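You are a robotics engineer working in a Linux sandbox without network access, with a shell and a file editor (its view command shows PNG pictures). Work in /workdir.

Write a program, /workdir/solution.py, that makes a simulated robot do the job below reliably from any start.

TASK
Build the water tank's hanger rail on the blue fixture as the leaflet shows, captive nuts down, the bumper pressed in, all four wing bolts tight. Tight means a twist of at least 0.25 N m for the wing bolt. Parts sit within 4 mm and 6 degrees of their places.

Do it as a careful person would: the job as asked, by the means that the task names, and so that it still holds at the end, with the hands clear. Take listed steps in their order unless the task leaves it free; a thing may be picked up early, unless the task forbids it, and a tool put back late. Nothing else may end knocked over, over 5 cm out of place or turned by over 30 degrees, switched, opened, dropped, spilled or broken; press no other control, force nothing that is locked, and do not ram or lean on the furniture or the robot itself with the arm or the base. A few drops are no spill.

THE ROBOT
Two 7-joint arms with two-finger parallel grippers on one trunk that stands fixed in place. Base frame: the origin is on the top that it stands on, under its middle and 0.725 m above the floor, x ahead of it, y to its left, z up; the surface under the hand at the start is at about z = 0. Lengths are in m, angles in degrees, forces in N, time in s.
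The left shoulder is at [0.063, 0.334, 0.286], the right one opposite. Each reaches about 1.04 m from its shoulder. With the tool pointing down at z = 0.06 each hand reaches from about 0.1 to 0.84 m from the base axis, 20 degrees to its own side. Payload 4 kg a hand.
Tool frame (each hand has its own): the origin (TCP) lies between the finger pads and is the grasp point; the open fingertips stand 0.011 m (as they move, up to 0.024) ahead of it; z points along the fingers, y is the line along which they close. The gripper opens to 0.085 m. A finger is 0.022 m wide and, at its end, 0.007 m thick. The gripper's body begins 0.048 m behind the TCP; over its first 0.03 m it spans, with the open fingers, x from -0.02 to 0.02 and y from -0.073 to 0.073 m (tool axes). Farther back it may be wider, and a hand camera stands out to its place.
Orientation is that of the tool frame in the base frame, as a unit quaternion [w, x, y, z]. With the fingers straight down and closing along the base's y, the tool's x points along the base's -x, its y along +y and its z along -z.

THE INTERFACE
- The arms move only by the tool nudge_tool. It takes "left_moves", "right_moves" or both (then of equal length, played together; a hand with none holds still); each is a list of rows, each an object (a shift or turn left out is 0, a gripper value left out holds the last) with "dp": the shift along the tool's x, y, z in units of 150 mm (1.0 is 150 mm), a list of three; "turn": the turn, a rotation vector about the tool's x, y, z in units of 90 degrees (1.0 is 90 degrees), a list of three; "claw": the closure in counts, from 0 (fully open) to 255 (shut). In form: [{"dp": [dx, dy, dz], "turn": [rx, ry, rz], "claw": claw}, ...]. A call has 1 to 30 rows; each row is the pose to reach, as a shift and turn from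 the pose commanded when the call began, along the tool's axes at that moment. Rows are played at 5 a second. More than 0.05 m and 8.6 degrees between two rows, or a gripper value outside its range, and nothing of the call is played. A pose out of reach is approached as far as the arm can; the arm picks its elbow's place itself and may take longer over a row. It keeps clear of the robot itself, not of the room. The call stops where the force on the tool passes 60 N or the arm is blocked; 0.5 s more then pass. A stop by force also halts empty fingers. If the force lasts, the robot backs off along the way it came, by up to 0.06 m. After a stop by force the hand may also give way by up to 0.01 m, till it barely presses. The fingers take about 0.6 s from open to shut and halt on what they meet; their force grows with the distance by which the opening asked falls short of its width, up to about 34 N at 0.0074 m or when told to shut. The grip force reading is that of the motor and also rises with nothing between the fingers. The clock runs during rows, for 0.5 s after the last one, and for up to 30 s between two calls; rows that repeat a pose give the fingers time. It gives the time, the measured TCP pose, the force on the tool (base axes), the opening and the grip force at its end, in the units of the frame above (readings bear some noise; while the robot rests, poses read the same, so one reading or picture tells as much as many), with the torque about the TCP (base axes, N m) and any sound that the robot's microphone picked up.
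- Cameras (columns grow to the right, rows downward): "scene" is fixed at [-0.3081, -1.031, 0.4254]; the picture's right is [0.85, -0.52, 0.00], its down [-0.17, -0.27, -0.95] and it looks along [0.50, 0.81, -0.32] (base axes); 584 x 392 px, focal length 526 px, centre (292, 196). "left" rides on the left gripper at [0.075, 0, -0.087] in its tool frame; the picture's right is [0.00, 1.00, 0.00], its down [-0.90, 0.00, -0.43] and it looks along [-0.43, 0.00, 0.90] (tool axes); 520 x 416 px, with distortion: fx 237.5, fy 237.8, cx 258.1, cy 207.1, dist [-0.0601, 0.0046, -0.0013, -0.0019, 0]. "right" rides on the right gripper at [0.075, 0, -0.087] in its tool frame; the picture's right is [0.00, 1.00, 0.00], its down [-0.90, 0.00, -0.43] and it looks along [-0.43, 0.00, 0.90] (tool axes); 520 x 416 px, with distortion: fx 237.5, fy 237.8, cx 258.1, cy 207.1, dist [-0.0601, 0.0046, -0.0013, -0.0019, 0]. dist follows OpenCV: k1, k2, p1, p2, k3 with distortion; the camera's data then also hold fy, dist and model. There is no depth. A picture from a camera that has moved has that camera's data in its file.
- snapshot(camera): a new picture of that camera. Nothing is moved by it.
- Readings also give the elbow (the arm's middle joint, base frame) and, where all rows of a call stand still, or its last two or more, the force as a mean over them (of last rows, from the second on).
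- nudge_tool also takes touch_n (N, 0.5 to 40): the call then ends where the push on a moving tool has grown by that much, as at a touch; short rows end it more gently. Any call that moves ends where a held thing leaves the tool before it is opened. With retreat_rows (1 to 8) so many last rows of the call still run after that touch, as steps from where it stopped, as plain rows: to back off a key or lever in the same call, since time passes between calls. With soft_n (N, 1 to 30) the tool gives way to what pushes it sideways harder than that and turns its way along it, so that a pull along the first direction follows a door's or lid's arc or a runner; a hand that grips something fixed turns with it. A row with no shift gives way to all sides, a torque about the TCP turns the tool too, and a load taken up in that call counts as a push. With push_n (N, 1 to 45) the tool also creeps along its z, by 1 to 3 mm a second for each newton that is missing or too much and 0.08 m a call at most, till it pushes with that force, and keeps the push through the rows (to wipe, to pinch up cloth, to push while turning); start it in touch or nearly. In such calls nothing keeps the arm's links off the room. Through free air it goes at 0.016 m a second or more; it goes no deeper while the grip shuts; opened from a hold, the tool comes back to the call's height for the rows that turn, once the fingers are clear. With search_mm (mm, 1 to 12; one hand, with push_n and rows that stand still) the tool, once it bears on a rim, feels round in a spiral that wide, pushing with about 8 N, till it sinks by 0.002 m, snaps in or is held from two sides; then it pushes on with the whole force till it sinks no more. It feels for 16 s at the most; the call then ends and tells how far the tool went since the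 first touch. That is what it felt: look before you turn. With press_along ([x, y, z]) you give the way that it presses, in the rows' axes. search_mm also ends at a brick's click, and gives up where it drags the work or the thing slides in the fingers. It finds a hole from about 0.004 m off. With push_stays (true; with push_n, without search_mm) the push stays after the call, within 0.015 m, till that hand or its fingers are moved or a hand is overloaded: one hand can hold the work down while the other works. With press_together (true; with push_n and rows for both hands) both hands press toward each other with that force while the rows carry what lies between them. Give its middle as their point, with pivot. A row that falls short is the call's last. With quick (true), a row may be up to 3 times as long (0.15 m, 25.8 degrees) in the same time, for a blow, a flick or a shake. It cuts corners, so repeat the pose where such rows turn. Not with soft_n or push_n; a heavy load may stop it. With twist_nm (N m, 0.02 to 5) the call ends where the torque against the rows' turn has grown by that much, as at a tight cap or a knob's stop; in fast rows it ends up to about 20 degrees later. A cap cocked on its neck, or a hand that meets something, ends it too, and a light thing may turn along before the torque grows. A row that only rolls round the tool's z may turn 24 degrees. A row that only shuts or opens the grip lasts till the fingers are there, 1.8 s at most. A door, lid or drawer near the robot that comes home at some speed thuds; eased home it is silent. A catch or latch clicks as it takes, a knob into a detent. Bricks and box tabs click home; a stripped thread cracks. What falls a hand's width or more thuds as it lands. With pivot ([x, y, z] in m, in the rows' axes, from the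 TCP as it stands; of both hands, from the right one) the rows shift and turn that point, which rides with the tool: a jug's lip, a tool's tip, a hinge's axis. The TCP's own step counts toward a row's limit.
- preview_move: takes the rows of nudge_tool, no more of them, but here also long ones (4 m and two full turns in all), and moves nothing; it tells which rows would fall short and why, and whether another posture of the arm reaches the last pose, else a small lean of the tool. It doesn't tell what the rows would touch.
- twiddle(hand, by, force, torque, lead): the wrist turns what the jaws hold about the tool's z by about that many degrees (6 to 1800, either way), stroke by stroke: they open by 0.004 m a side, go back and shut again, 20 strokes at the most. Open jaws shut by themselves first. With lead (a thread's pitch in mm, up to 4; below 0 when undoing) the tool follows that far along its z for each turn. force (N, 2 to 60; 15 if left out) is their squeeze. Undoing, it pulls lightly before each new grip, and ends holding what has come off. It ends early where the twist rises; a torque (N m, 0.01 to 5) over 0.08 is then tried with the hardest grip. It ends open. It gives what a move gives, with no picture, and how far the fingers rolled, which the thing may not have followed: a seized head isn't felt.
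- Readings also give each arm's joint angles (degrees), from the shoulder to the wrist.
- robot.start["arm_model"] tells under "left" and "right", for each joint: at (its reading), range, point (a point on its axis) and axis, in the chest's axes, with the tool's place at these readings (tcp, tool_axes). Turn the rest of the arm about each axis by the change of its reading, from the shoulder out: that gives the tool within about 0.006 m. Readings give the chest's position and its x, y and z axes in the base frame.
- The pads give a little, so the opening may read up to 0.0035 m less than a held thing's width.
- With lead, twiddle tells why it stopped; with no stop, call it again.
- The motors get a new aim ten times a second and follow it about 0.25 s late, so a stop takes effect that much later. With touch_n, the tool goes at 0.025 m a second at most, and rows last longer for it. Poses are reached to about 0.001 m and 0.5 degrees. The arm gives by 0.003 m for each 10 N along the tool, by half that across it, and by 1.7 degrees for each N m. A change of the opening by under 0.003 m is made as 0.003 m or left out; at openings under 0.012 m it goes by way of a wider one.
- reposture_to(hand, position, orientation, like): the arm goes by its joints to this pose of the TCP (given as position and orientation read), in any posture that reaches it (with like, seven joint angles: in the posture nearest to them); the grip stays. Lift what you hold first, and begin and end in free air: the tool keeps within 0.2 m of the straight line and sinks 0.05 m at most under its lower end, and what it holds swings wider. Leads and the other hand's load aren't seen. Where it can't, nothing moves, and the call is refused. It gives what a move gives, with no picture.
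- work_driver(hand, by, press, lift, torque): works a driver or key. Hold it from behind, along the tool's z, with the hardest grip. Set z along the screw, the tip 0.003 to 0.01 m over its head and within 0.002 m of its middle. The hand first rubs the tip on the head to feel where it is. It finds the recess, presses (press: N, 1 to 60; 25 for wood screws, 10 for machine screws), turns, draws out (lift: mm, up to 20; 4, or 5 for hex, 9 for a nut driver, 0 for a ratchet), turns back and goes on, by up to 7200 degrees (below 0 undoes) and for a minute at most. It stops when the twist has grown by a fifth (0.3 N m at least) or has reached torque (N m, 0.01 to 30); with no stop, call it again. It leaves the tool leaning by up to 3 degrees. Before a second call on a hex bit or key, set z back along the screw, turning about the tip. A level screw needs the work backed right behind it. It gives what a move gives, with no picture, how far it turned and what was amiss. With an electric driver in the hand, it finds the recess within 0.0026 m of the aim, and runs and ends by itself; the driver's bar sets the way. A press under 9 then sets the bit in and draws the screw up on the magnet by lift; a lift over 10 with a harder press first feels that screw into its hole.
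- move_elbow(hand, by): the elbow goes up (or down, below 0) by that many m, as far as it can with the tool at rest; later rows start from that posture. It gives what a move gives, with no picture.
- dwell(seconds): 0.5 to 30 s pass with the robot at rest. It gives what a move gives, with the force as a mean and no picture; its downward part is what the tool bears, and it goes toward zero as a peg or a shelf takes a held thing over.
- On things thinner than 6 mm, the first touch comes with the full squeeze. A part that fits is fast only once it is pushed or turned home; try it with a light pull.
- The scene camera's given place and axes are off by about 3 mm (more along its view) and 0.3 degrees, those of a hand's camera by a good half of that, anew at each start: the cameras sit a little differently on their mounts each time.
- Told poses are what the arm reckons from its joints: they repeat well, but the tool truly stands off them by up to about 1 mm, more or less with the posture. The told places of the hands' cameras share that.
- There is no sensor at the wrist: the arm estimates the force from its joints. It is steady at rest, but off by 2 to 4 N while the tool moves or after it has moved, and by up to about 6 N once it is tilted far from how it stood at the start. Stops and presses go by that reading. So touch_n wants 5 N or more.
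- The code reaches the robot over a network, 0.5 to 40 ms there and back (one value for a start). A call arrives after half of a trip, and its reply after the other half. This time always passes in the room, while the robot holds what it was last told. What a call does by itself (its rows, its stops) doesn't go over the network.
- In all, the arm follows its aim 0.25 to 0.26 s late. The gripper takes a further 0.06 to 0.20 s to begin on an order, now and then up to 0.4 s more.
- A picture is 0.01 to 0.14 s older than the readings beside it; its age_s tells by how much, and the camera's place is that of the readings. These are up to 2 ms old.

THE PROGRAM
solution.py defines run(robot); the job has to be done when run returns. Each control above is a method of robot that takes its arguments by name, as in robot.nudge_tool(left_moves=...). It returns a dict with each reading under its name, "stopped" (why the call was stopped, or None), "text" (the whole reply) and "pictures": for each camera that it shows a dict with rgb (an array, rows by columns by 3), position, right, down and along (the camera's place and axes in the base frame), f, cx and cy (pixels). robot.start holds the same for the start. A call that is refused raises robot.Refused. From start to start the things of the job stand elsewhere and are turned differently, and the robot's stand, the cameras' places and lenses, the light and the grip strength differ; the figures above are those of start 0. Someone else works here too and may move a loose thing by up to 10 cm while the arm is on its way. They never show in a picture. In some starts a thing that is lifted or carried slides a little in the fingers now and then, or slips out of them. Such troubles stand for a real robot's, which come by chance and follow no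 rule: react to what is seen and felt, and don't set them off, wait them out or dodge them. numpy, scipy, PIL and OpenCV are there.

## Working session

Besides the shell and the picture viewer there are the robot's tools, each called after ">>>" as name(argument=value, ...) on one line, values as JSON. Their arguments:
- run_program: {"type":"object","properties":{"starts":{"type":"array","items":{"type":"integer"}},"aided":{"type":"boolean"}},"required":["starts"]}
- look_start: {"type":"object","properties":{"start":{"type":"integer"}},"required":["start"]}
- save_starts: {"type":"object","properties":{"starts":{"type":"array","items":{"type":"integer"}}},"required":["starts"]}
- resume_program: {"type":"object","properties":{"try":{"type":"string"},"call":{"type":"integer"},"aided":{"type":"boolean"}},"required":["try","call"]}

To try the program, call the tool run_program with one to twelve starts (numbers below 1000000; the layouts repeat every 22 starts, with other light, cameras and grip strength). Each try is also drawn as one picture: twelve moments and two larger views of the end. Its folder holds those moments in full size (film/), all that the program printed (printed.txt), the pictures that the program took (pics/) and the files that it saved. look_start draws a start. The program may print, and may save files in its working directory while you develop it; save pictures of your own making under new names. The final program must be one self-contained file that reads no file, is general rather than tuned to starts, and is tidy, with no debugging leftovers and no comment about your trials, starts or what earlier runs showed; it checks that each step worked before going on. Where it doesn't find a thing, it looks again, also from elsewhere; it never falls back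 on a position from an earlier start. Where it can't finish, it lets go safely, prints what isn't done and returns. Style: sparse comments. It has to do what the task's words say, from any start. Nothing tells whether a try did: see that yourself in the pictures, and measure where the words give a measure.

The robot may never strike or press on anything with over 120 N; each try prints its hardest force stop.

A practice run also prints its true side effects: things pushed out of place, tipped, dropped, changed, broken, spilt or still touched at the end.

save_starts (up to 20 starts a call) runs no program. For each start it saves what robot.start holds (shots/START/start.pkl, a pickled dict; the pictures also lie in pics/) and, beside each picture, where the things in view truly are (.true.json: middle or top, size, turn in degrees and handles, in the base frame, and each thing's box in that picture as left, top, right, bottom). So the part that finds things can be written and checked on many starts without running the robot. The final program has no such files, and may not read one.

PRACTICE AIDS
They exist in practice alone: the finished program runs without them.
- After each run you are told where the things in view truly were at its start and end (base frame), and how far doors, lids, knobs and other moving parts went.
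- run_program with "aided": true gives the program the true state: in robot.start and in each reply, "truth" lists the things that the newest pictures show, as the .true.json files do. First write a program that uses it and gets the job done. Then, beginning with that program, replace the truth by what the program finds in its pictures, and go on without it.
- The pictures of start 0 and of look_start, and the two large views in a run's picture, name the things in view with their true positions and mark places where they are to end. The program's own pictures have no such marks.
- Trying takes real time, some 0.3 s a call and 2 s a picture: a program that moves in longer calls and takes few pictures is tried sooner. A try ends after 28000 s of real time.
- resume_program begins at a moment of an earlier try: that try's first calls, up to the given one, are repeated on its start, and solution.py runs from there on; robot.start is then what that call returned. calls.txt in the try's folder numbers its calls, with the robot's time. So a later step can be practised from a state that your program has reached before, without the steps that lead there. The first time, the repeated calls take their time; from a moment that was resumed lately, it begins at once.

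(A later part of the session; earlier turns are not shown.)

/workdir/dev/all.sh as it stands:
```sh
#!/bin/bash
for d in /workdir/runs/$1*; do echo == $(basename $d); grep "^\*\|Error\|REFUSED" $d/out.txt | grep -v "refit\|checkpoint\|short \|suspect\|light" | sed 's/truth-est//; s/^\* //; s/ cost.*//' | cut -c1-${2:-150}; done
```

```bash
cd /workdir; dev/all.sh 043
```

```text
== 043_start115
FLIPPED wing bolt (444.2 87.8 93.6|-0.3 t111.7)
[c96 p20] found wing bolt (487.2 85.4 21.8|173.5 t178.7) met 0.61 views 3 [-287.2 -510.5 9.2 y-71 t0]
[c111 p23] found wing bolt (466.5 93.9 26.7|-32.5 t62.0) met 0.40 views 3 [-263.1 -521.6 11.6 y-45 t0]
[c121 p26] found wing bolt (478.4 165.8 81.0|-153.0 t92.5) met 0.30 views 3 [-275.4 -586.7 -45.2 y75 t0]
[c151 p32] found wing bolt (487.0 85.1 23.8|16.5 t180.0) met 0.64 views 3 [-287.0 -510.1 7.2 y85 t0]
[c161 p35] found wing bolt (481.5 186.9 71.5|-104.3 t135.6) met 0.45 views 3 [-282.7 -608.6 -39.1 y26 t0]
[c191 p41] found wing bolt (486.9 85.1 24.4|-175.7 t180.0) met 0.64 views 3 [-286.9 -510.1 6.6 y-82 t0]
[c215 p47] found wing bolt (487.7 85.3 24.5|171.2 t179.1) met 0.62 views 3 [-287.6 -510.3 6.5 y-69 t0]
[c226 p50] found wing bolt (467.4 140.3 37.7|57.2 t23.1) met 0.33 views 3 [-265.5 -565.2 2.9 y45 t0]
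[c238 p53] found wing bolt (197.5 -113.2 30.6|70.4 t113.4) met 0.56 views 3 [2.5 -316.4 3.4 y32 t0]
[c262 p59] found wing bolt (489.0 156.6 27.1|98.9 t156.5) met 0.19 views 3 [-287.6 -583.1 4.3 y3 t0]
[c273 p62] found wing bolt (490.0 208.0 36.4|1.2 t0.0) met 0.00 views 3 [-290.0 -633.0 4.6 y-79 t0]
[c283 p65] found wing bolt (497.0 285.8 20.9|39.8 t113.4) met 0.28 views 3 [-296.2 -715.3 13.1 y62 t0]
[c304 p71] found wing bolt (220.2 -107.8 40.0|-42.6 t162.9) met 0.47 views 3 [-21.6 -317.3 -8.8 y-35 t0]
[c314 p74] found wing bolt (173.1 -134.1 11.7|105.6 t73.6) met 0.49 views 3 [27.1 -286.1 25.8 y-4 t0]
[c338 p80] found wing bolt (172.3 -133.3 13.9|-164.9 t83.9) met 0.53 views 3 [27.5 -286.7 22.7 y87 t0]
[c348 p83] found wing bolt (205.5 -53.0 43.4|117.4 t116.9) met 0.42 views 3 [-3.7 -367.9 -9.6 y-15 t0]
  c363 reposture_to REFUSED it found no way there; nothing moved
  c364 reposture_to REFUSED it found no way there; nothing moved
  c365 reposture_to REFUSED it found no way there; nothing moved
  c366 reposture_to REFUSED it found no way there; nothing moved
  c366 reposture_to REFUSED it found no way there; nothing moved
  c366 reposture_to REFUSED it found no way there; nothing moved
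  c366 reposture_to REFUSED it found no way there; nothing moved
  c366 reposture_to REFUSED it found no way there; nothing moved
  c366 reposture_to REFUSED it found no way there; nothing moved
  c366 reposture_to REFUSED it found no way there; nothing moved
  c366 reposture_to REFUSED it found no way there; nothing moved
  c366 reposture_to REFUSED it found no way there; nothing moved
[c385 p91] found wing bolt (173.1 -150.3 8.8|178.8 t93.6) met 0.57 views 3 [26.8 -269.8 26.9 y-77 t0]
[c395 p94] found wing bolt (177.8 -182.8 20.4|34.0 t68.4) met 0.50 views 3 [23.0 -246.8 17.4 y68 t0]
[c406 p97] found wing bolt (198.2 -261.9 30.5|176.6 t178.0) met 0.55 views 3 [1.7 -163.0 0.5 y-75 t0]
[c429 p103] found wing bolt (197.2 -262.7 40.7|82.8 t151.5) met 0.47 views 3 [2.7 -164.7 -9.1 y19 t0]
[c441 p106] found wing bolt (173.0 -236.0 23.2|-108.1 t108.2) met 0.73 views 3 [27.0 -184.3 11.3 y30 t0]
[c454 p109] found wing bolt (222.5 -289.6 35.9|-83.0 t109.4) met 0.57 views 3 [-22.2 -130.7 -1.6 y5 t0]
[c455 p109] STUCK there is no way to handle a wing bolt
RESULT wing bolt False
FLIPPED plate (383.4 -389.1 137.3|-150.2 t134.0)
[c499 p116] found plate (325.9 -366.6 14.8|23.3 t47.6) met 0.84 views 3 [1.0 0.2 0.7 y1 t48]
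[c499 p116] plan plate left lean -12 grip 58 from (325.9 -366.6 14.8|23.3 t47.6) to (226.8 86.2 25.0|94.3 t0.0)
RESULT plate True
  c535 reposture_to REFUSED it found no way there; nothing moved
FLIPPED bush (287.1 -518.2 142.8|11.9 t142.0)
[c560 p126] found bush (480.9 -569.8 92.6|-7.3 t95.3) met 0.16 views 3 [-225.4 146.8 -82.6 y-28 t180]
[c580 p132] found bush (256.3 -423.1 7.5|128.7 t168.6) met 0.53 views 3 [-0.2 0.1 2.0 y16 t180]
[c592 p135] found bush (207.4 -320.0 38.9|-103.1 t0.0) met 0.27 views 3 [48.6 -103.0 -28.4 y68 t180]
[c622 p144] found bush (254.8 -422.7 7.2|25.5 t169.3) met 0.51 views 3 [1.1 -0.3 2.3 y-60 t180]
[c653 p153] found bush (214.7 -93.5 44.0|-104.3 t61.6) met 0.47 views 3 [41.3 -329.9 -33.8 y69 t180]
[c664 p156] found bush (204.6 -272.8 40.6|-179.8 t115.4) met 0.47 views 3 [51.9 -150.2 -30.9 y-35 t180]
[c675 p159] found bush (200.4 -190.2 49.9|-152.8 t138.0) met 0.44 views 3 [55.9 -232.7 -40.2 y-62 t180]
[c695 p165] found bush (201.1 -202.5 57.7|-180.0 t111.7) met 0.37 views 3 [55.4 -220.5 -47.9 y-35 t180]
[c705 p168] found bush (198.5 -140.1 58.0|-180.0 t115.7) met 0.30 views 3 [57.9 -282.9 -48.2 y-35 t180]
[c715 p171] found bush (217.8 -103.7 65.2|31.1 t107.8) met 0.42 views 3 [37.9 -319.5 -55.3 y-66 t180]
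[c739 p177] found bush (477.5 161.0 98.3|85.8 t59.5) met 0.14 views 3 [-221.6 -583.5 -88.0 y59 t180]
[c761 p183] found bush (210.6 -48.4 36.1|-138.1 t28.8) met 0.28 views 3 [45.2 -374.7 -25.7 y-77 t180]
[c787 p188] plan bush right lean -37 grip 15 from (256.3 -423.1 7.5|128.7 t168.6) to (270.0 173.4 347.2|115.3 t38.0)
[c787 p188] relay bush left lean 44 grip 24 from (256.3 -423.1 7.5|128.7 t168.6) to (169.7 -595.8 30.0|-78.6 t0.0)
  c797 reposture_to REFUSED it found no way there; nothing moved
[c804 p189] TROUBLE the right arm stopped on its way: stopped (right hand): the force on the tool passed its limit at 63 N (the readings are from afte
[c825 p195] found bush (255.3 -422.5 7.4|-25.5 t169.6) met 0.52 views 3 [1.6 -0.5 2.1 y-9 t180]
[c837 p198] found bush (214.4 -320.4 40.5|166.2 t37.7) met 0.31 views 3 [42.3 -102.6 -30.1 y-21 t180]
[c857 p204] found bush (256.4 -422.6 8.1|-128.6 t180.0) met 0.52 views 3 [0.6 -0.4 1.4 y-86 t180]
[c869 p207] found bush (203.0 -271.3 42.1|123.8 t117.3) met 0.44 views 3 [54.2 -152.1 -32.3 y21 t180]
[c880 p210] found bush (216.0 -318.9 31.2|-101.5 t40.4) met 0.39 views 3 [40.7 -104.3 -20.8 y66 t180]
[c900 p216] found bush (255.3 -422.3 7.7|-76.5 t170.4) met 0.47 views 3 [1.6 -0.7 1.8 y41 t180]
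[c920 p222] found bush (255.3 -422.6 7.5|-25.4 t168.6) met 0.47 views 3 [1.6 -0.4 2.0 y-10 t180]
[c940 p228] found bush (255.4 -422.7 7.3|-179.9 t173.3) met 0.50 views 3 [1.6 -0.3 2.2 y-35 t180]
[c950 p231] found bush (199.3 -187.3 54.5|-128.6 t157.6) met 0.35 views 3 [57.8 -235.5 -44.9 y-86 t180]
[c961 p234] found bush (204.9 -280.2 38.5|-150.2 t121.2) met 0.43 views 3 [52.5 -142.7 -28.8 y-65 t180]
[c982 p240] found bush (255.7 -422.1 6.5|-76.4 t171.3) met 0.57 views 3 [1.2 -0.8 3.0 y41 t180]
[c983 p240] plan bush left lean 37 grip 15 from (255.7 -422.1 6.5|-76.4 t171.3) to (393.4 -150.0 347.2|-10.3 t38.0)
[c983 p240] relay bush right lean 30 grip 24 from (255.7 -422.1 6.5|-76.4 t171.3) to (169.7 -595.8 30.0|-168.6 t0.0)
  c994 reposture_to REFUSED it found no way there; nothing moved
[c1013 p242] TROUBLE the fingers missed a bush
[c1036 p248] found bush (257.8 -423.8 7.4|-128.7 t169.0) met 0.50 views 3 [0.2 -1.1 2.1 y-85 t180]
[c1048 p251] found bush (206.5 -319.0 41.2|-154.5 t14.2) met 0.34 views 3 [51.3 -106.0 -30.7 y-59 t180]
[c1068 p257] found bush (257.2 -423.8 7.7|179.8 t172.7) met 0.53 views 3 [0.8 -1.1 1.8 y-34 t180]
[c1080 p260] found bush (203.1 -271.6 41.9|123.5 t116.5) met 0.42 views 3 [55.2 -153.7 -32.1 y22 t180]
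[c1081 p260] plan bush left lean 44 grip 15 from (257.2 -423.8 7.7|179.8 t172.7) to (392.3 -150.0 348.1|77.1 t31.0)
[c1081 p260] relay bush right lean 22 grip 24 from (257.2 -423.8 7.7|179.8 t172.7) to (169.7 -595.8 30.0|-93.6 t0.0)
  c1092 reposture_to REFUSED it found no way there; nothing moved
[c1111 p262] TROUBLE the fingers missed a bush
[c1134 p268] found bush (260.3 -424.3 7.4|-25.6 t169.6) met 0.48 views 3 [1.6 -0.7 2.1 y-6 t180]
[c1145 p271] found bush (216.2 -317.6 31.5|-166.3 t43.8) met 0.41 views 3 [45.4 -107.4 -21.1 y-46 t180]
[c1165 p277] found bush (261.7 -424.2 7.5|-128.9 t169.5) met 0.46 views 3 [0.4 -0.7 2.0 y-83 t180]
[c1177 p280] found bush (204.6 -273.1 40.2|-179.9 t116.9) met 0.41 views 3 [57.8 -151.9 -30.5 y-32 t180]
[c1197 p286] found bush (260.4 -424.8 6.9|-179.9 t172.3) met 0.50 views 3 [1.5 -0.2 2.6 y-32 t180]
[c1208 p289] found bush (202.1 -343.7 38.8|-82.9 t77.0) met 0.34 views 3 [59.9 -81.8 -28.7 y51 t180]
[c1228 p295] found bush (261.2 -424.9 10.4|-0.1 t0.0) met 0.44 views 3 [0.8 -0.1 0.1 y-32 t180]
[c1238 p298] found bush (480.0 -567.0 93.1|-177.5 t91.1) met 0.31 views 3 [-217.5 142.0 -83.1 y-35 t180]
[c1260 p304] found bush (260.1 -424.5 7.5|-25.2 t169.9) met 0.51 views 3 [1.8 -0.5 2.0 y-7 t180]
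[c1270 p307] found bush (198.4 -182.1 52.9|-159.2 t115.8) met 0.44 views 3 [64.1 -242.8 -43.1 y-53 t180]
[c1283 p310] found bush (202.5 -296.3 32.9|146.7 t98.7) met 0.60 views 3 [60.0 -128.7 -23.0 y1 t180]
RESULT bush False
FLIPPED bumper (390.3 140.4 142.9|-128.0 t142.1)
[c1327 p317] found bumper (264.0 242.6 6.0|-102.8 t0.0) met 1.00 views 3 
[c1327 p317] plan bumper right lean 0 grip 24 from (264.0 242.6 6.0|-102.8 t0.0) to (302.3 -627.0 16.0|-105.0 t0.0)
[c1329 p317] TROUBLE no free way for the right arm
[c1329 p317] plan bumper right lean -12 grip 24 from (264.0 242.6 6.0|-102.8 t0.0) to (302.3 -627.0 16.0|-90.0 t0.0)
[c1330 p317] TROUBLE no free way for the right arm
[c1330 p317] plan bumper right lean 12 grip 24 from (264.0 242.6 6.0|-102.8 t0.0) to (302.3 -627.0 16.0|75.0 t0.0)
[c1331 p317] TROUBLE no free way for the right arm
[c1331 p317] plan bumper right lean -22 grip 24 from (264.0 242.6 6.0|-102.8 t0.0) to (302.3 -627.0 16.0|-90.0 t0.0)
[c1332 p317] TROUBLE no free way for the right arm
[c1332 p317] plan bumper right lean 22 grip 24 from (264.0 242.6 6.0|-102.8 t0.0) to (302.3 -627.0 16.0|-120.0 t0.0)
[c1353 p319] searched 0.0005
RESULT bumper True
== 043_start116
FLIPPED wing bolt (366.1 178.4 94.5|89.4 t112.0)
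[c88 p20] found wing bolt (343.1 95.5 10.5|-29.0 t79.3) met 0.66 views 3 [-112.9 -142.0 26.4 y-79 t0]
[c98 p23] found wing bolt (221.4 292.6 31.7|91.8 t180.0) met 0.55 views 3 [10.6 -334.6 -0.7 y-20 t0]
[c108 p26] found wing bolt (200.0 135.4 55.9|-116.8 t108.2) met 0.42 views 3 [28.9 -173.8 -21.4 y9 t0]
[c131 p32] found wing bolt (343.0 95.2 10.7|-29.5 t79.1) met 0.66 views 3 [-112.9 -141.8 26.2 y-79 t0]
[c141 p35] found wing bolt (336.9 98.0 18.1|-51.6 t70.2) met 0.48 views 3 [-107.6 -143.8 19.6 y-56 t0]
[c151 p38] found wing bolt (204.4 317.5 56.9|-30.9 t111.6) met 0.40 views 3 [26.5 -364.0 -22.8 y-77 t0]
[c173 p44] found wing bolt (342.9 95.6 10.9|-29.0 t79.6) met 0.68 views 3 [-112.8 -142.1 26.0 y-79 t0]
[c183 p47] found wing bolt (335.8 99.1 19.0|-108.1 t68.4) met 0.50 views 3 [-106.6 -144.8 18.9 y0 t0]
[c194 p50] found wing bolt (220.2 323.5 30.8|-120.2 t117.6) met 0.55 views 3 [11.5 -361.0 2.9 y12 t0]
[c217 p56] found wing bolt (343.2 95.4 10.4|-29.3 t79.0) met 0.62 views 3 [-113.0 -141.9 26.6 y-79 t0]
[c227 p59] found wing bolt (336.6 98.7 19.0|-114.8 t68.6) met 0.49 views 3 [-107.4 -144.4 18.8 y7 t0]
[c237 p62] found wing bolt (343.3 95.2 10.5|-29.2 t79.5) met 0.69 views 3 [-113.2 -141.8 26.4 y-79 t0]
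[c257 p68] found wing bolt (343.3 95.3 10.2|-27.5 t81.2) met 0.69 views 3 [-113.1 -141.9 26.6 y-81 t0]
[c267 p71] found wing bolt (343.0 95.3 10.8|-29.9 t78.5) met 0.67 views 3 [-112.8 -141.9 26.2 y-78 t0]
[c277 p74] found wing bolt (196.3 136.1 39.5|-3.1 t47.0) met 0.45 views 3 [39.3 -178.0 -0.1 y75 t0]
[c302 p80] found wing bolt (220.1 112.0 32.2|74.1 t176.1) met 0.43 views 3 [11.6 -154.3 -1.2 y-2 t0]
[c312 p83] found wing bolt (342.9 95.4 10.7|-29.1 t79.2) met 0.65 views 3 [-112.7 -141.9 26.2 y-79 t0]
[c322 p86] found wing bolt (222.1 85.9 39.7|-8.4 t90.6) met 0.45 views 3 [9.9 -122.9 -3.8 y80 t0]
[c343 p92] found wing bolt (343.1 95.4 10.7|-29.1 t79.3) met 0.66 views 3 [-112.9 -141.9 26.2 y-79 t0]
[c353 p95] found wing bolt (223.0 261.9 34.1|-87.5 t108.8) met 0.50 views 3 [9.1 -299.2 0.3 y-20 t0]
[c363 p98] found wing bolt (204.5 182.9 52.9|17.6 t91.8) met 0.43 views 3 [28.9 -229.7 -17.1 y54 t0]
[c384 p104] found wing bolt (197.8 316.2 35.7|90.0 t180.0) met 0.61 views 3 [34.2 -358.2 -4.7 y-18 t0]
[c395 p107] found wing bolt (343.5 95.7 10.7|-29.8 t78.3) met 0.69 views 3 [-113.3 -142.3 26.3 y-78 t0]
[c407 p110] found wing bolt (484.3 562.5 30.9|98.5 t138.4) met 0.20 views 3 [-251.8 -607.7 1.3 y-26 t0]
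[c408 p110] STUCK there is no way to handle a wing bolt
RESULT wing bolt False
  c425 reposture_to REFUSED it found no way there; nothing moved
FLIPPED plate (414.7 332.6 137.7|-90.0 t142.0)
[c451 p117] found plate (417.5 345.1 5.3|89.1 t180.0) met 0.87 views 3 [0.5 -0.1 -0.0 y-0 t180]
[c452 p117] plan plate right lean -37 grip 58 from (417.5 345.1 5.3|89.1 t180.0) to (370.0 164.5 342.6|-0.0 t38.0)
[c452 p117] relay plate left lean -12 grip 40 from (417.5 345.1 5.3|89.1 t180.0) to (215.3 534.6 25.0|118.0 t0.0)
  c466 reposture_to REFUSED it found no way there; nothing moved
[c472 p118] TROUBLE the right arm stopped on its way: stopped (right hand): the arm was blocked (hand on something outside); the commanded pose is now
[c497 p124] found plate (418.0 344.4 5.3|89.6 t180.0) met 0.88 views 3 [0.0 0.6 -0.0 y0 t179]
[c498 p124] plan plate right lean 37 grip 58 from (418.0 344.4 5.3|89.6 t180.0) to (384.5 150.0 342.6|-90.0 t38.0)
[c498 p124] relay plate left lean -52 grip 40 from (418.0 344.4 5.3|89.6 t180.0) to (215.3 534.6 25.0|-62.0 t0.0)
  c509 reposture_to REFUSED it found no way there; nothing moved
  c510 reposture_to REFUSED it found no way there; nothing moved
[c533 p127] searched 0.0018
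RESULT plate True
FLIPPED bush (321.7 427.5 142.7|12.2 t142.0)
[c579 p135] found bush (323.6 551.0 17.3|25.8 t180.0) met 0.94 views 3 [0.4 0.0 0.2 y-17 t180]
[c580 p135] plan bush left lean -37 grip 15 from (323.6 551.0 17.3|25.8 t180.0) to (370.0 -173.4 347.2|24.5 t38.0)
[c580 p135] relay bush right lean -22 grip 24 from (323.6 551.0 17.3|25.8 t180.0) to (121.6 -176.3 30.0|11.9 t0.0)
  c593 reposture_to REFUSED it found no way there; nothing moved
  c594 reposture_to REFUSED it found no way there; nothing moved
RESULT bush True
[c630 p139] STUCK the left arm stopped on its way: stopped (left hand): the force on the tool passed its limit at 60 N (the readings are from after th
RESULT bumper False
```

```bash
cd /workdir; ls; wc -l dev/*.py; cat dev/mk.sh; ls runs 2>/dev/null | tail -20
```

```text
dev
pics
runs
shots
show.py
solution.py
start0
    56 dev/base.py
   200 dev/cell.py
    98 dev/debug.py
    14 dev/dr.py
    38 dev/drop.py
    16 dev/fake.py
    44 dev/flip.py
    37 dev/geo.py
   542 dev/job.py
    23 dev/jolt.py
   159 dev/kin.py
    12 dev/mont.py
   308 dev/motion.py
    11 dev/off.py
   226 dev/plan.py
    14 dev/pops.py
     7 dev/pv.py
   152 dev/search.py
   156 dev/shapes.py
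    90 dev/solids.py
    10 dev/sub.py
    46 dev/te.py
    20 dev/th.py
     4 dev/th2.py
    36 dev/th3.py
     6 dev/tl.py
    59 dev/tp.py
    21 dev/ts.py
    24 dev/ts2.py
    14 dev/ts3.py
    67 dev/tv.py
   250 dev/vision.py
     1 dev/x1.py
    44 dev/xbase.py
  2805 total
#!/bin/bash
cd /workdir; cat dev/{kin,solids,shapes,vision,search,motion,plan,cell,job,debug}.py "$@" > solution.py; python3 -c "
import solution" && rm -rf __pycache__
033_start7
033_start9
034_start101
034_start102
034_start103
034_start104
035_start0
036_start101
036_start102
037_start101
038_start101
039_start101
040_start113
040_start114
041_start115
041_start116
042_start115
042_start116
043_start115
043_start116
```

```bash
cd /workdir; cat dev/kin.py dev/motion.py
```

```text
import collections
import contextlib
import copy
import functools
import itertools
import math
import re

import cv2
import numpy as np
from scipy.optimize import linear_sum_assignment
from scipy.sparse.csgraph import dijkstra
from scipy.spatial.transform import Rotation

HANDS = ('left', 'right')
UP = np.array([0.0, 0.0, 1.0])


# ---------------------------------------------------------------- poses

def pose(p=(0, 0, 0), R=None):
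    T = np.eye(4)
    T[:3, 3] = p
    if R is not None:
        T[:3, :3] = R
    return T


def turn(axis, deg):
    return Rotation.from_euler(axis, deg, degrees=True).as_matrix()


def flat(x, y, z, yaw):
    return pose((x, y, z), turn('z', yaw))


def inv(T):
    return pose(-T[:3, :3].T @ T[:3, 3], T[:3, :3].T)


def apply(T, pts):
    return np.asarray(pts, float) @ T[:3, :3].T + T[:3, 3]


def shifted(T, d):
    return pose(T[:3, 3] + d, T[:3, :3])


def yaw_of(T):
    return math.degrees(math.atan2(T[1, 0], T[0, 0]))


def tilt_of(T):
    return math.degrees(math.acos(np.clip(T[2, 2], -1, 1)))


def rotvec(R):
    return Rotation.from_matrix(R).as_rotvec()


def twist(v):
    return pose(v[:3], Rotation.from_rotvec(v[3:]).as_matrix())


def gap(A, B):
    return (float(np.linalg.norm(A[:3, 3] - B[:3, 3])),
            math.degrees(np.linalg.norm(rotvec(A[:3, :3].T @ B[:3, :3]))))


def between(A, B, t):
    R = A[:3, :3] @ Rotation.from_rotvec(t * rotvec(A[:3, :3].T @ B[:3, :3])).as_matrix()
    return pose(A[:3, 3] + t * (B[:3, 3] - A[:3, 3]), R)


def wrap(deg, period=360.0):
    return (deg + period / 2) % period - period / 2


def pointing_down(yaw, lean=0.0):
    """Tool axes: fingers down, the camera toward `yaw`; a lean above 0 lifts the camera's side."""
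    return turn('z', yaw) @ np.diag([1.0, -1.0, -1.0]) @ turn('y', lean)


# ---------------------------------------------------------------- kinematics

class Chain:
    """One arm as a product of turns about its joint axes, for many postures at once."""

    def __init__(self, model, chest):
        self.axis = np.array(model['axis'], float) @ chest[:3, :3].T
        self.axis /= np.linalg.norm(self.axis, axis=1)[:, None]
        self.point = apply(chest, model['point'])
        u, _, vt = np.linalg.svd(np.array(model['tool_axes'], float).T)
        self.tool = chest @ pose(model['tcp'], u @ vt)
        self.limits = np.array(model['range'], float)
        frames = self.frames(-np.array([model['at']], float))[0]
        self.axis = np.einsum('jab,jb->ja', frames[:, :3, :3], self.axis)
        self.point = np.einsum('jab,jb->ja', frames[:, :3, :3], self.point) + frames[:, :3, 3]
        self.tool = frames[6] @ self.tool
        self.shoulder = np.array([*self.point[0, :2], self.point[1, 2]])
        self.upper = self.point[3, 2] - self.point[1, 2]
        self.fore = self.point[5, 2] - self.point[3, 2]
        self.hand = self.tool[2, 3] - self.point[5, 2]

    def frames(self, q):
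        a = np.radians(q)[..., None, None]
        K = np.cross(np.eye(3), self.axis[:, None])
        R = np.eye(3) + np.sin(a) * K + (1 - np.cos(a)) * (K @ K)
        F = np.zeros(q.shape + (4, 4))
        F[..., :3, :3] = R
        F[..., :3, 3] = self.point - np.einsum('njab,jb->nja', R, self.point)
        F[..., 3, 3] = 1
        for j in range(1, 7):
            F[:, j] = F[:, j - 1] @ F[:, j]
        return F

    def forward(self, q):
        """Tool poses, and the joints' points and axes."""
        F = self.frames(np.atleast_2d(np.asarray(q, float)))
        points = np.einsum('njab,jb->nja', F[..., :3, :3], self.point) + F[..., :3, 3]
        return F[:, 6] @ self.tool, points, np.einsum('njab,jb->nja', F[..., :3, :3], self.axis)

    def seeds(self, T, flip):
        """Elbow-up postures of the ideal arm; `flip` (1 or -1) is the way the wrist bends."""
        w = T[:, :3, 3] - self.hand * T[:, :3, 2] - self.shoulder
        d = np.clip(np.linalg.norm(w, axis=1), 0.2, self.upper + self.fore - 0.003)
        bend = np.arccos((d ** 2 - self.upper ** 2 - self.fore ** 2) / (2 * self.upper * self.fore))
        lift = np.arccos((d ** 2 + self.upper ** 2 - self.fore ** 2) / (2 * self.upper * d))
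        q = np.zeros((len(T), 7))
        q[:, 0] = np.arctan2(w[:, 1], w[:, 0]) * self.axis[0, 2]
        q[:, 1] = (np.arctan2(np.hypot(w[:, 0], w[:, 1]), w[:, 2]) - lift) * self.axis[1, 1]
        q[:, 3] = bend * self.axis[3, 1]
        W = self.frames(np.degrees(q))[:, 3, :3, :3].transpose(0, 2, 1) @ T[:, :3, :3] @ self.tool[:3, :3].T
        q[:, 4] = np.arctan2(flip * W[:, 1, 2], flip * W[:, 0, 2]) * self.axis[4, 2]
        q[:, 5] = flip * np.arccos(np.clip(W[:, 2, 2], -1, 1)) * self.axis[5, 1]
        q[:, 6] = np.arctan2(flip * W[:, 2, 1], -flip * W[:, 2, 0]) * self.axis[6, 2]
        return np.degrees(q)

    def solve(self, T, q, rounds=8):
        """Postures near q that reach the poses T, and which of them do."""
        q = np.array(q, float)
        for _ in range(rounds + 1):
            now, points, axes = self.forward(q)
            spin = Rotation.from_matrix(T[:, :3, :3] @ now[:, :3, :3].transpose(0, 2, 1)).as_rotvec()
            err = np.concatenate([T[:, :3, 3] - now[:, :3, 3], 0.3 * spin], 1)
            miss = np.linalg.norm(err, axis=1)
            if miss.max() < 2e-4:
                break
            J = np.concatenate([np.cross(axes, now[:, None, :3, 3] - points), 0.3 * axes], 2)
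            step = J @ np.linalg.solve(J.transpose(0, 2, 1) @ J + 1e-4 * np.eye(6), err[..., None])
            step = np.degrees(step[..., 0])
            q += step * np.minimum(1, 20 / (np.abs(step).max(1) + 1e-9))[:, None]
        return q, miss < 1e-3

    def slack(self, q):
        """Degrees to spare before a joint's stop; the stretched elbow counts as a stop."""
        room = np.minimum(q - self.limits[:, 0], self.limits[:, 1] - q)
        room[..., 3] = np.minimum(3 * (self.limits[3, 1] - q[..., 3]), q[..., 3] - 10)
        return room.min(-1)


# ---------------------------------------------------------------- arms

class Trouble(Exception):
    """A step didn't go as planned."""


def shortest_way(nodes, free):
    """The shortest chain of postures from the first node to the second whose links are all free, or None."""
    cost = np.linalg.norm(nodes[:, None] - nodes, axis=2) ** 1.5 + 300
    checked = set()
    for _ in range(150):
        before, chain = dijkstra(cost, indices=1, return_predecessors=True)[1], [0]
        while chain[-1] > 1 or len(chain) == 1:
            chain.append(before[chain[-1]])
        if chain[-1] < 0:
            return None
        for a, b in zip(chain, chain[1:]):
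            if (a, b) not in checked and not free(nodes[a], nodes[b]):
                cost[a, b] = cost[b, a] = np.inf
                break
            checked.add((a, b))
        else:
            return list(nodes[chain])
    return None


class Arm:
    """One arm: its readings, its straight and planned moves, and its pictures."""

    def __init__(self, cell, name):
        self.cell, self.robot, self.name = cell, cell.robot, name
        chest = pose(cell.reply['chest position'], np.array(cell.reply['chest axes'], float).T)
        self.chain = Chain(cell.robot.start['arm_model'][name], chest)
        self.mount = np.eye(4)
        self.white = None
        self.held, self.carried, self.span = None, None, 0.0
        self.parked = False
        self.aim, self.on_course = self.tool, False

    @property
    def other(self):
        return next(arm for arm in self.cell.arms if arm is not self)

    @property
    def tool(self):
        w, x, y, z = self.cell.reply[self.name + '_orientation']
        return pose(self.cell.reply[self.name + '_position'], Rotation.from_quat([x, y, z, w]).as_matrix())

    @property
    def joints(self):
        return np.array(self.cell.reply[self.name + '_joint angles'], float)

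    @property
    def width(self):
        return float(np.clip(self.cell.reply[self.name + '_grip_width'], 0, 0.085))

    @property
    def force(self):
        return np.array(self.cell.reply[self.name + '_ft_force'], float)

    @property
    def torque(self):
        return np.array(self.cell.reply[self.name + '_torque'], float)

    @property
    def load(self):
        return moved(self.carried, self.held.kind.boxes, 0.003) if self.held else []

    def release(self, width):
        self.held = None
        self.jaws(width)

    def read(self, reply, aim=None, pushed=False):
        """Take in a reply; raises Trouble if the fingers have lost what they held."""
        self.cell.reply, self.parked = reply, False
        if aim is not None:
            # Rows count from the commanded pose; after a stop or a push only the reading tells where that is.
            on_course = not (reply['stopped'] or pushed) and gap(aim, self.tool)[0] < 0.0016
            self.aim, self.on_course = aim if on_course and self.on_course else self.tool, on_course
        for sound in re.findall('snap|pop', str(reply.get('heard'))):
            for bumper in self.cell.of(BUMPER):
                bumper.finished = sound == 'snap'
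        if self.held:
            self.held.T = self.tool @ self.carried
        if self.held and self.width < max(0.0015, self.span - 0.006):
            thing, self.held = self.held, None
            thing.lost = True
            note('SLIPPED', thing.kind.name, self.tool)
            self.jaws(0.085)
            raise Trouble(f'a {thing.kind.name} slipped from the fingers')
        return reply['stopped']

    def play(self, steps, **options):
        """Go through poses that are given in the tool's frame; returns why the move was stopped, if it was."""
        rows = [{'dp': (D[:3, 3] / 0.15).tolist(), 'turn': (np.degrees(rotvec(D[:3, :3])) / 90).tolist()} for D in steps]
        reply = self.robot.nudge_tool(**{self.name + '_moves': rows}, **options)
        return self.read(reply, self.aim @ steps[-1], 'push_n' in options)

    def line(self, T, step=0.03, **options):
        """Go straight to T."""
        far, angle = gap(self.aim, T)
        n = min(29, max(1, math.ceil(max(far / step, angle / 6))))
        return self.play([inv(self.aim) @ between(self.aim, T, min(1, k / n)) for k in range(1, n + 2)], **options)

    def move(self, T, **options):
        """Go straight to T, correcting what is left; raises Trouble if the tool doesn't get there."""
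        for _ in range(3):
            stopped = self.line(T, **options)
            if stopped or gap(self.aim, T)[0] < 0.0004:
                break
        if gap(self.tool, T)[0] > 0.003:
            raise Trouble(f'the {self.name} hand fell short: {stopped}')

    def roll(self, angle, **options):
        """Turn about the tool's own axis."""
        n = max(1, math.ceil(abs(angle) / 20))
        rows = [{'turn': [0, 0, angle / 90 * min(1, k / n)]} for k in range(1, n + 3)]
        reply = self.robot.nudge_tool(**{self.name + '_moves': rows}, **options)
        return self.read(reply, self.aim @ flat(0, 0, 0, angle), 'push_n' in options)

    def press(self, newtons, rows=3, **options):
        """Push straight down."""
        return self.play([np.eye(4)] * rows, push_n=newtons, press_along=(-self.tool[2, :3]).tolist(), **options)

    def jaws(self, width):
        claw = int(np.clip(round(255 * (1 - width / 0.0852)), 0, 255))
        self.read(self.robot.nudge_tool(**{self.name + '_moves': [{'claw': claw}]}))
        return self.width

    def boxes(self, q, width):
        """The hand and the links in a posture."""
        tool, points, _ = self.chain.forward(q)
        centres, radii = link_balls(points, tool)
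        return moved(tool[0], hand_boxes(width)) + [(pose(c, tool[0, :3, :3]), np.full(3, r))
                                                    for c, r in zip(centres[0, 5:], radii[5:])]

    def clearance(self, q, things, width=None, load=None, other=True):
        """Room left around the arm, its hand and its load, for each posture."""
        tool, points, _ = self.chain.forward(q)
        centres, radii = link_balls(points, tool)
        own, links, link_radii = centres[:, :11], centres[:, 5:], radii[5:] + 0.008
        mine = hand_boxes(self.width if width is None else width) + (self.load if load is None else load)
        frames, half = stack(mine)
        hand = tool[:, None] @ frames

        arm = self.other
        far_tool, far_points, _ = arm.chain.forward(arm.joints)
        balls, ball_radii = link_balls(far_points, far_tool)
        balls, ball_radii = (balls[0], ball_radii) if other else (balls[0, :5], ball_radii[:5])
        fixed = things + moved(np.eye(4), POLE, 0.012)
        if other:
            fixed = fixed + moved(far_tool[0], hand_boxes(arm.width) + arm.load, 0.015)
        B, b = stack(fixed)

        apart = np.linalg.norm(links[:, :, None] - balls, axis=3) - link_radii[:, None] - ball_radii
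        room = np.min([ball_gaps(links, link_radii, B, b).min((1, 2)), apart.min((1, 2)) - 0.008,
                       ball_gaps(balls[None], ball_radii + 0.012, hand, half).min((1, 2)),
                       ball_gaps(own, radii[:11] + 0.008, hand, half).min((1, 2))], 0)
        rough = ball_gaps(hand[..., :3, 3], np.linalg.norm(half, axis=1), B, b)
        n, i, j = np.nonzero(rough < 0.02)
        if len(n):
            np.minimum.at(room, n, box_gaps(hand[n, i], half[i], B[j], b[j]))
        return np.minimum(room, 0.02)

    def postures(self, poses):
        """For each pose the two wrist postures, as (postures, whether each is usable)."""
        T = np.array(list(poses) * 2)
        n = len(T) // 2
        q, reached = self.chain.solve(T, np.concatenate([self.chain.seeds(T[:n], 1), self.chain.seeds(T[:n], -1)]))
        q = wrap(q)
        usable = reached & (self.chain.slack(q) > 6) & (np.abs(q[:, 4]) < 125)
        return q.reshape(2, n, 7).swapaxes(0, 1), usable.reshape(2, n).T

    def follow(self, q, poses):
        """The postures near q at these poses, or None where a joint would come to its stop."""
        path, reached = self.chain.solve(np.array(poses), np.tile(q, (len(poses), 1)), 12)
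        return path if reached.all() and self.chain.slack(path).min() > 4 else None

    def route(self, goal):
        """Postures that lead to `goal` over everything on the table."""
        walls = self.cell.room()
        start = self.joints
        if self.clearance(goal, [])[0] < -0.012:
            return None

        def free(a, b):
            t = np.linspace(0, 1, max(4, int(np.abs(b - a).max() / 3)))
            rooms = (self.clearance(a + t[:, None] * (b - a), things)
                     for things in (walls + [self.cell.slab], moved(np.eye(4), walls, 0.025)))
            return all(room.min() > min(0.004, room[0] - 0.002, room[-1] - 0.002) for room in rooms)

        def raised(q, by):
            path = self.follow(q, [shifted(self.chain.forward(q)[0][0], by * UP)])
            return q if path is None else path[0]

        ways = [[]]
        for by in (0.04, 0.09, 0.16):
            ways += [[raised((start + goal) / 2, by)], [raised(start, by), raised(goal, by)]]
        for shoulder, elbow in ((10, 100), (0, 110), (20, 70), (-10, 110)):
            tucked = [np.array([q[0], shoulder, 0, elbow, 0, 180 - shoulder - elbow, q[6]]) for q in (start, goal)]
            ways += [[(tucked[0] + tucked[1]) / 2], tucked, [raised(start, 0.1), *tucked, raised(goal, 0.1)]]
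        for way in ways:
            chain = [start, *way, goal]
            if all(free(a, b) for a, b in zip(chain, chain[1:])):
                return chain
        if not (self.other.held or self.other.parked):
            return None
        rng = np.random.default_rng(0)
        mix = rng.uniform(size=(400, 7)) ** 0.5 * np.repeat([[1], [-1]], 200, 0) / 2 + 0.5
        vias = start + mix * (goal - start) + rng.normal(size=(400, 7)) * (25, 18, 10, 22, 20, 25, 25)
        vias = vias[self.chain.slack(vias) > 8]
        vias = vias[self.clearance(vias, moved(np.eye(4), walls, 0.025) + [self.cell.slab]) > 0.012]
        return shortest_way(np.vstack([start, goal, vias]), free)

    def travel(self, goal):
        """Go by the joints to the posture `goal`."""
        self.rise()
        chain = self.route(goal)
        if chain is None and not self.other.parked:
            self.other.park()
            chain = self.route(goal)
        if chain is None:
            raise Trouble(f'no free way for the {self.name} arm')
        for a, b in zip(chain, chain[1:]):
            self.leg(a, b)

    def leg(self, a, b, splits=3):
        """Go from one posture to the next, in shorter legs where the tool would swing far out or sag."""
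        t = np.linspace(0, 1, 9)[:, None]
        tools = self.chain.forward(a + t * (b - a))[0]
        path, aim = tools[:, :3, 3], tools[-1]
        bulge = np.linalg.norm(path - (1 - t) * path[0] - t * path[-1], axis=1).max()
        if not splits or bulge < 0.13 and path[:, 2].min() > path[[0, -1], 2].min() - 0.03:
            x, y, z, w = Rotation.from_matrix(aim[:3, :3]).as_quat()
            with contextlib.suppress(self.robot.Refused):
                reply = self.robot.reposture_to(hand=self.name, position=aim[:3, 3].tolist(),
                                                orientation=[w, x, y, z], like=b.tolist())
                self.on_course = True
                if self.read(reply, aim):
                    raise Trouble(f'the {self.name} arm stopped on its way: {reply["stopped"]}')
                return
        if not splits:
            raise Trouble(f'the {self.name} arm refused a move')
        self.leg(a, (a + b) / 2, splits - 1)
        self.leg((a + b) / 2, b, splits - 1)

    def headroom(self, T, width=None, load=None):
        """How far the tool has to rise from T to be over everything on the table."""
        mine = hand_boxes(self.width if width is None else width) + (self.load if load is None else load)
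        lowest = min(corners(B, half)[:, 2].min() for B, half in moved(T, mine))
        return max(0.0, CLUTTER + 0.012 - lowest)

    def rise(self):
        by = self.headroom(self.tool)
        if by > 0.006:
            return self.line(shifted(self.aim, by * UP))

    def go(self, poses, costs=None):
        """Travel to the best of these poses; returns its index."""
        q, usable = self.postures(poses)
        cost = np.abs(q - self.joints).max(2) / 60 + (0 if costs is None else np.array(costs)[:, None])
        things = self.cell.room() + [self.cell.slab]
        tries = 0
        for k in np.argsort(np.where(usable, cost, np.inf), axis=None)[:usable.sum()]:
            i, j = divmod(k, 2)
            if self.clearance(q[i, j], things, other=False)[0] < 0.004:
                continue
            if not self.other.parked and self.clearance(q[i, j], things)[0] < 0.004:
                self.other.park()
            try:
                self.travel(q[i, j])
                return i
            except Trouble:
                tries += 1
                if tries == 4 or self.load:
                    raise
        raise Trouble(f'the {self.name} arm has no pose to go to')

    def park(self):
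        if self.parked:
            return
        side = np.sign(self.chain.shoulder[1])
        angles = (70, 50, 30, 10, -10)
        poses = [pose(self.chain.shoulder + turn('z', side * a) @ (0.3, 0, 0.02), pointing_down(side * a + b))
                 for a in angles for b in (0, 90, -90)]
        was, self.other.parked = self.other.parked, True
        try:
            self.go(poses, [(70 - a) / 5 for a in angles for _ in range(3)])
        finally:
            self.other.parked = was
        self.parked = True

    def view(self, point, height, yaws, leans=(25,)):
        """Take a picture of a point from about this far above it."""
        poses, costs = [], []
        for off, yaw, lean in itertools.product(range(-30, 31, 10), yaws, leans):
            R = pointing_down(yaw + off, lean) @ CAMERA[:3, :3]
            poses.append(pose(point - height * R[:, 2], R) @ inv(CAMERA))
            costs.append(abs(off) / 10 + abs(lean - leans[0]) / 15)
        self.go(poses, costs)
        self.cell.reply = self.robot.dwell(seconds=0.5)
        return self.look()

    def look(self):
        picture = self.robot.snapshot(camera=self.name)['pictures'][self.name]
        return View(picture, self)
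```

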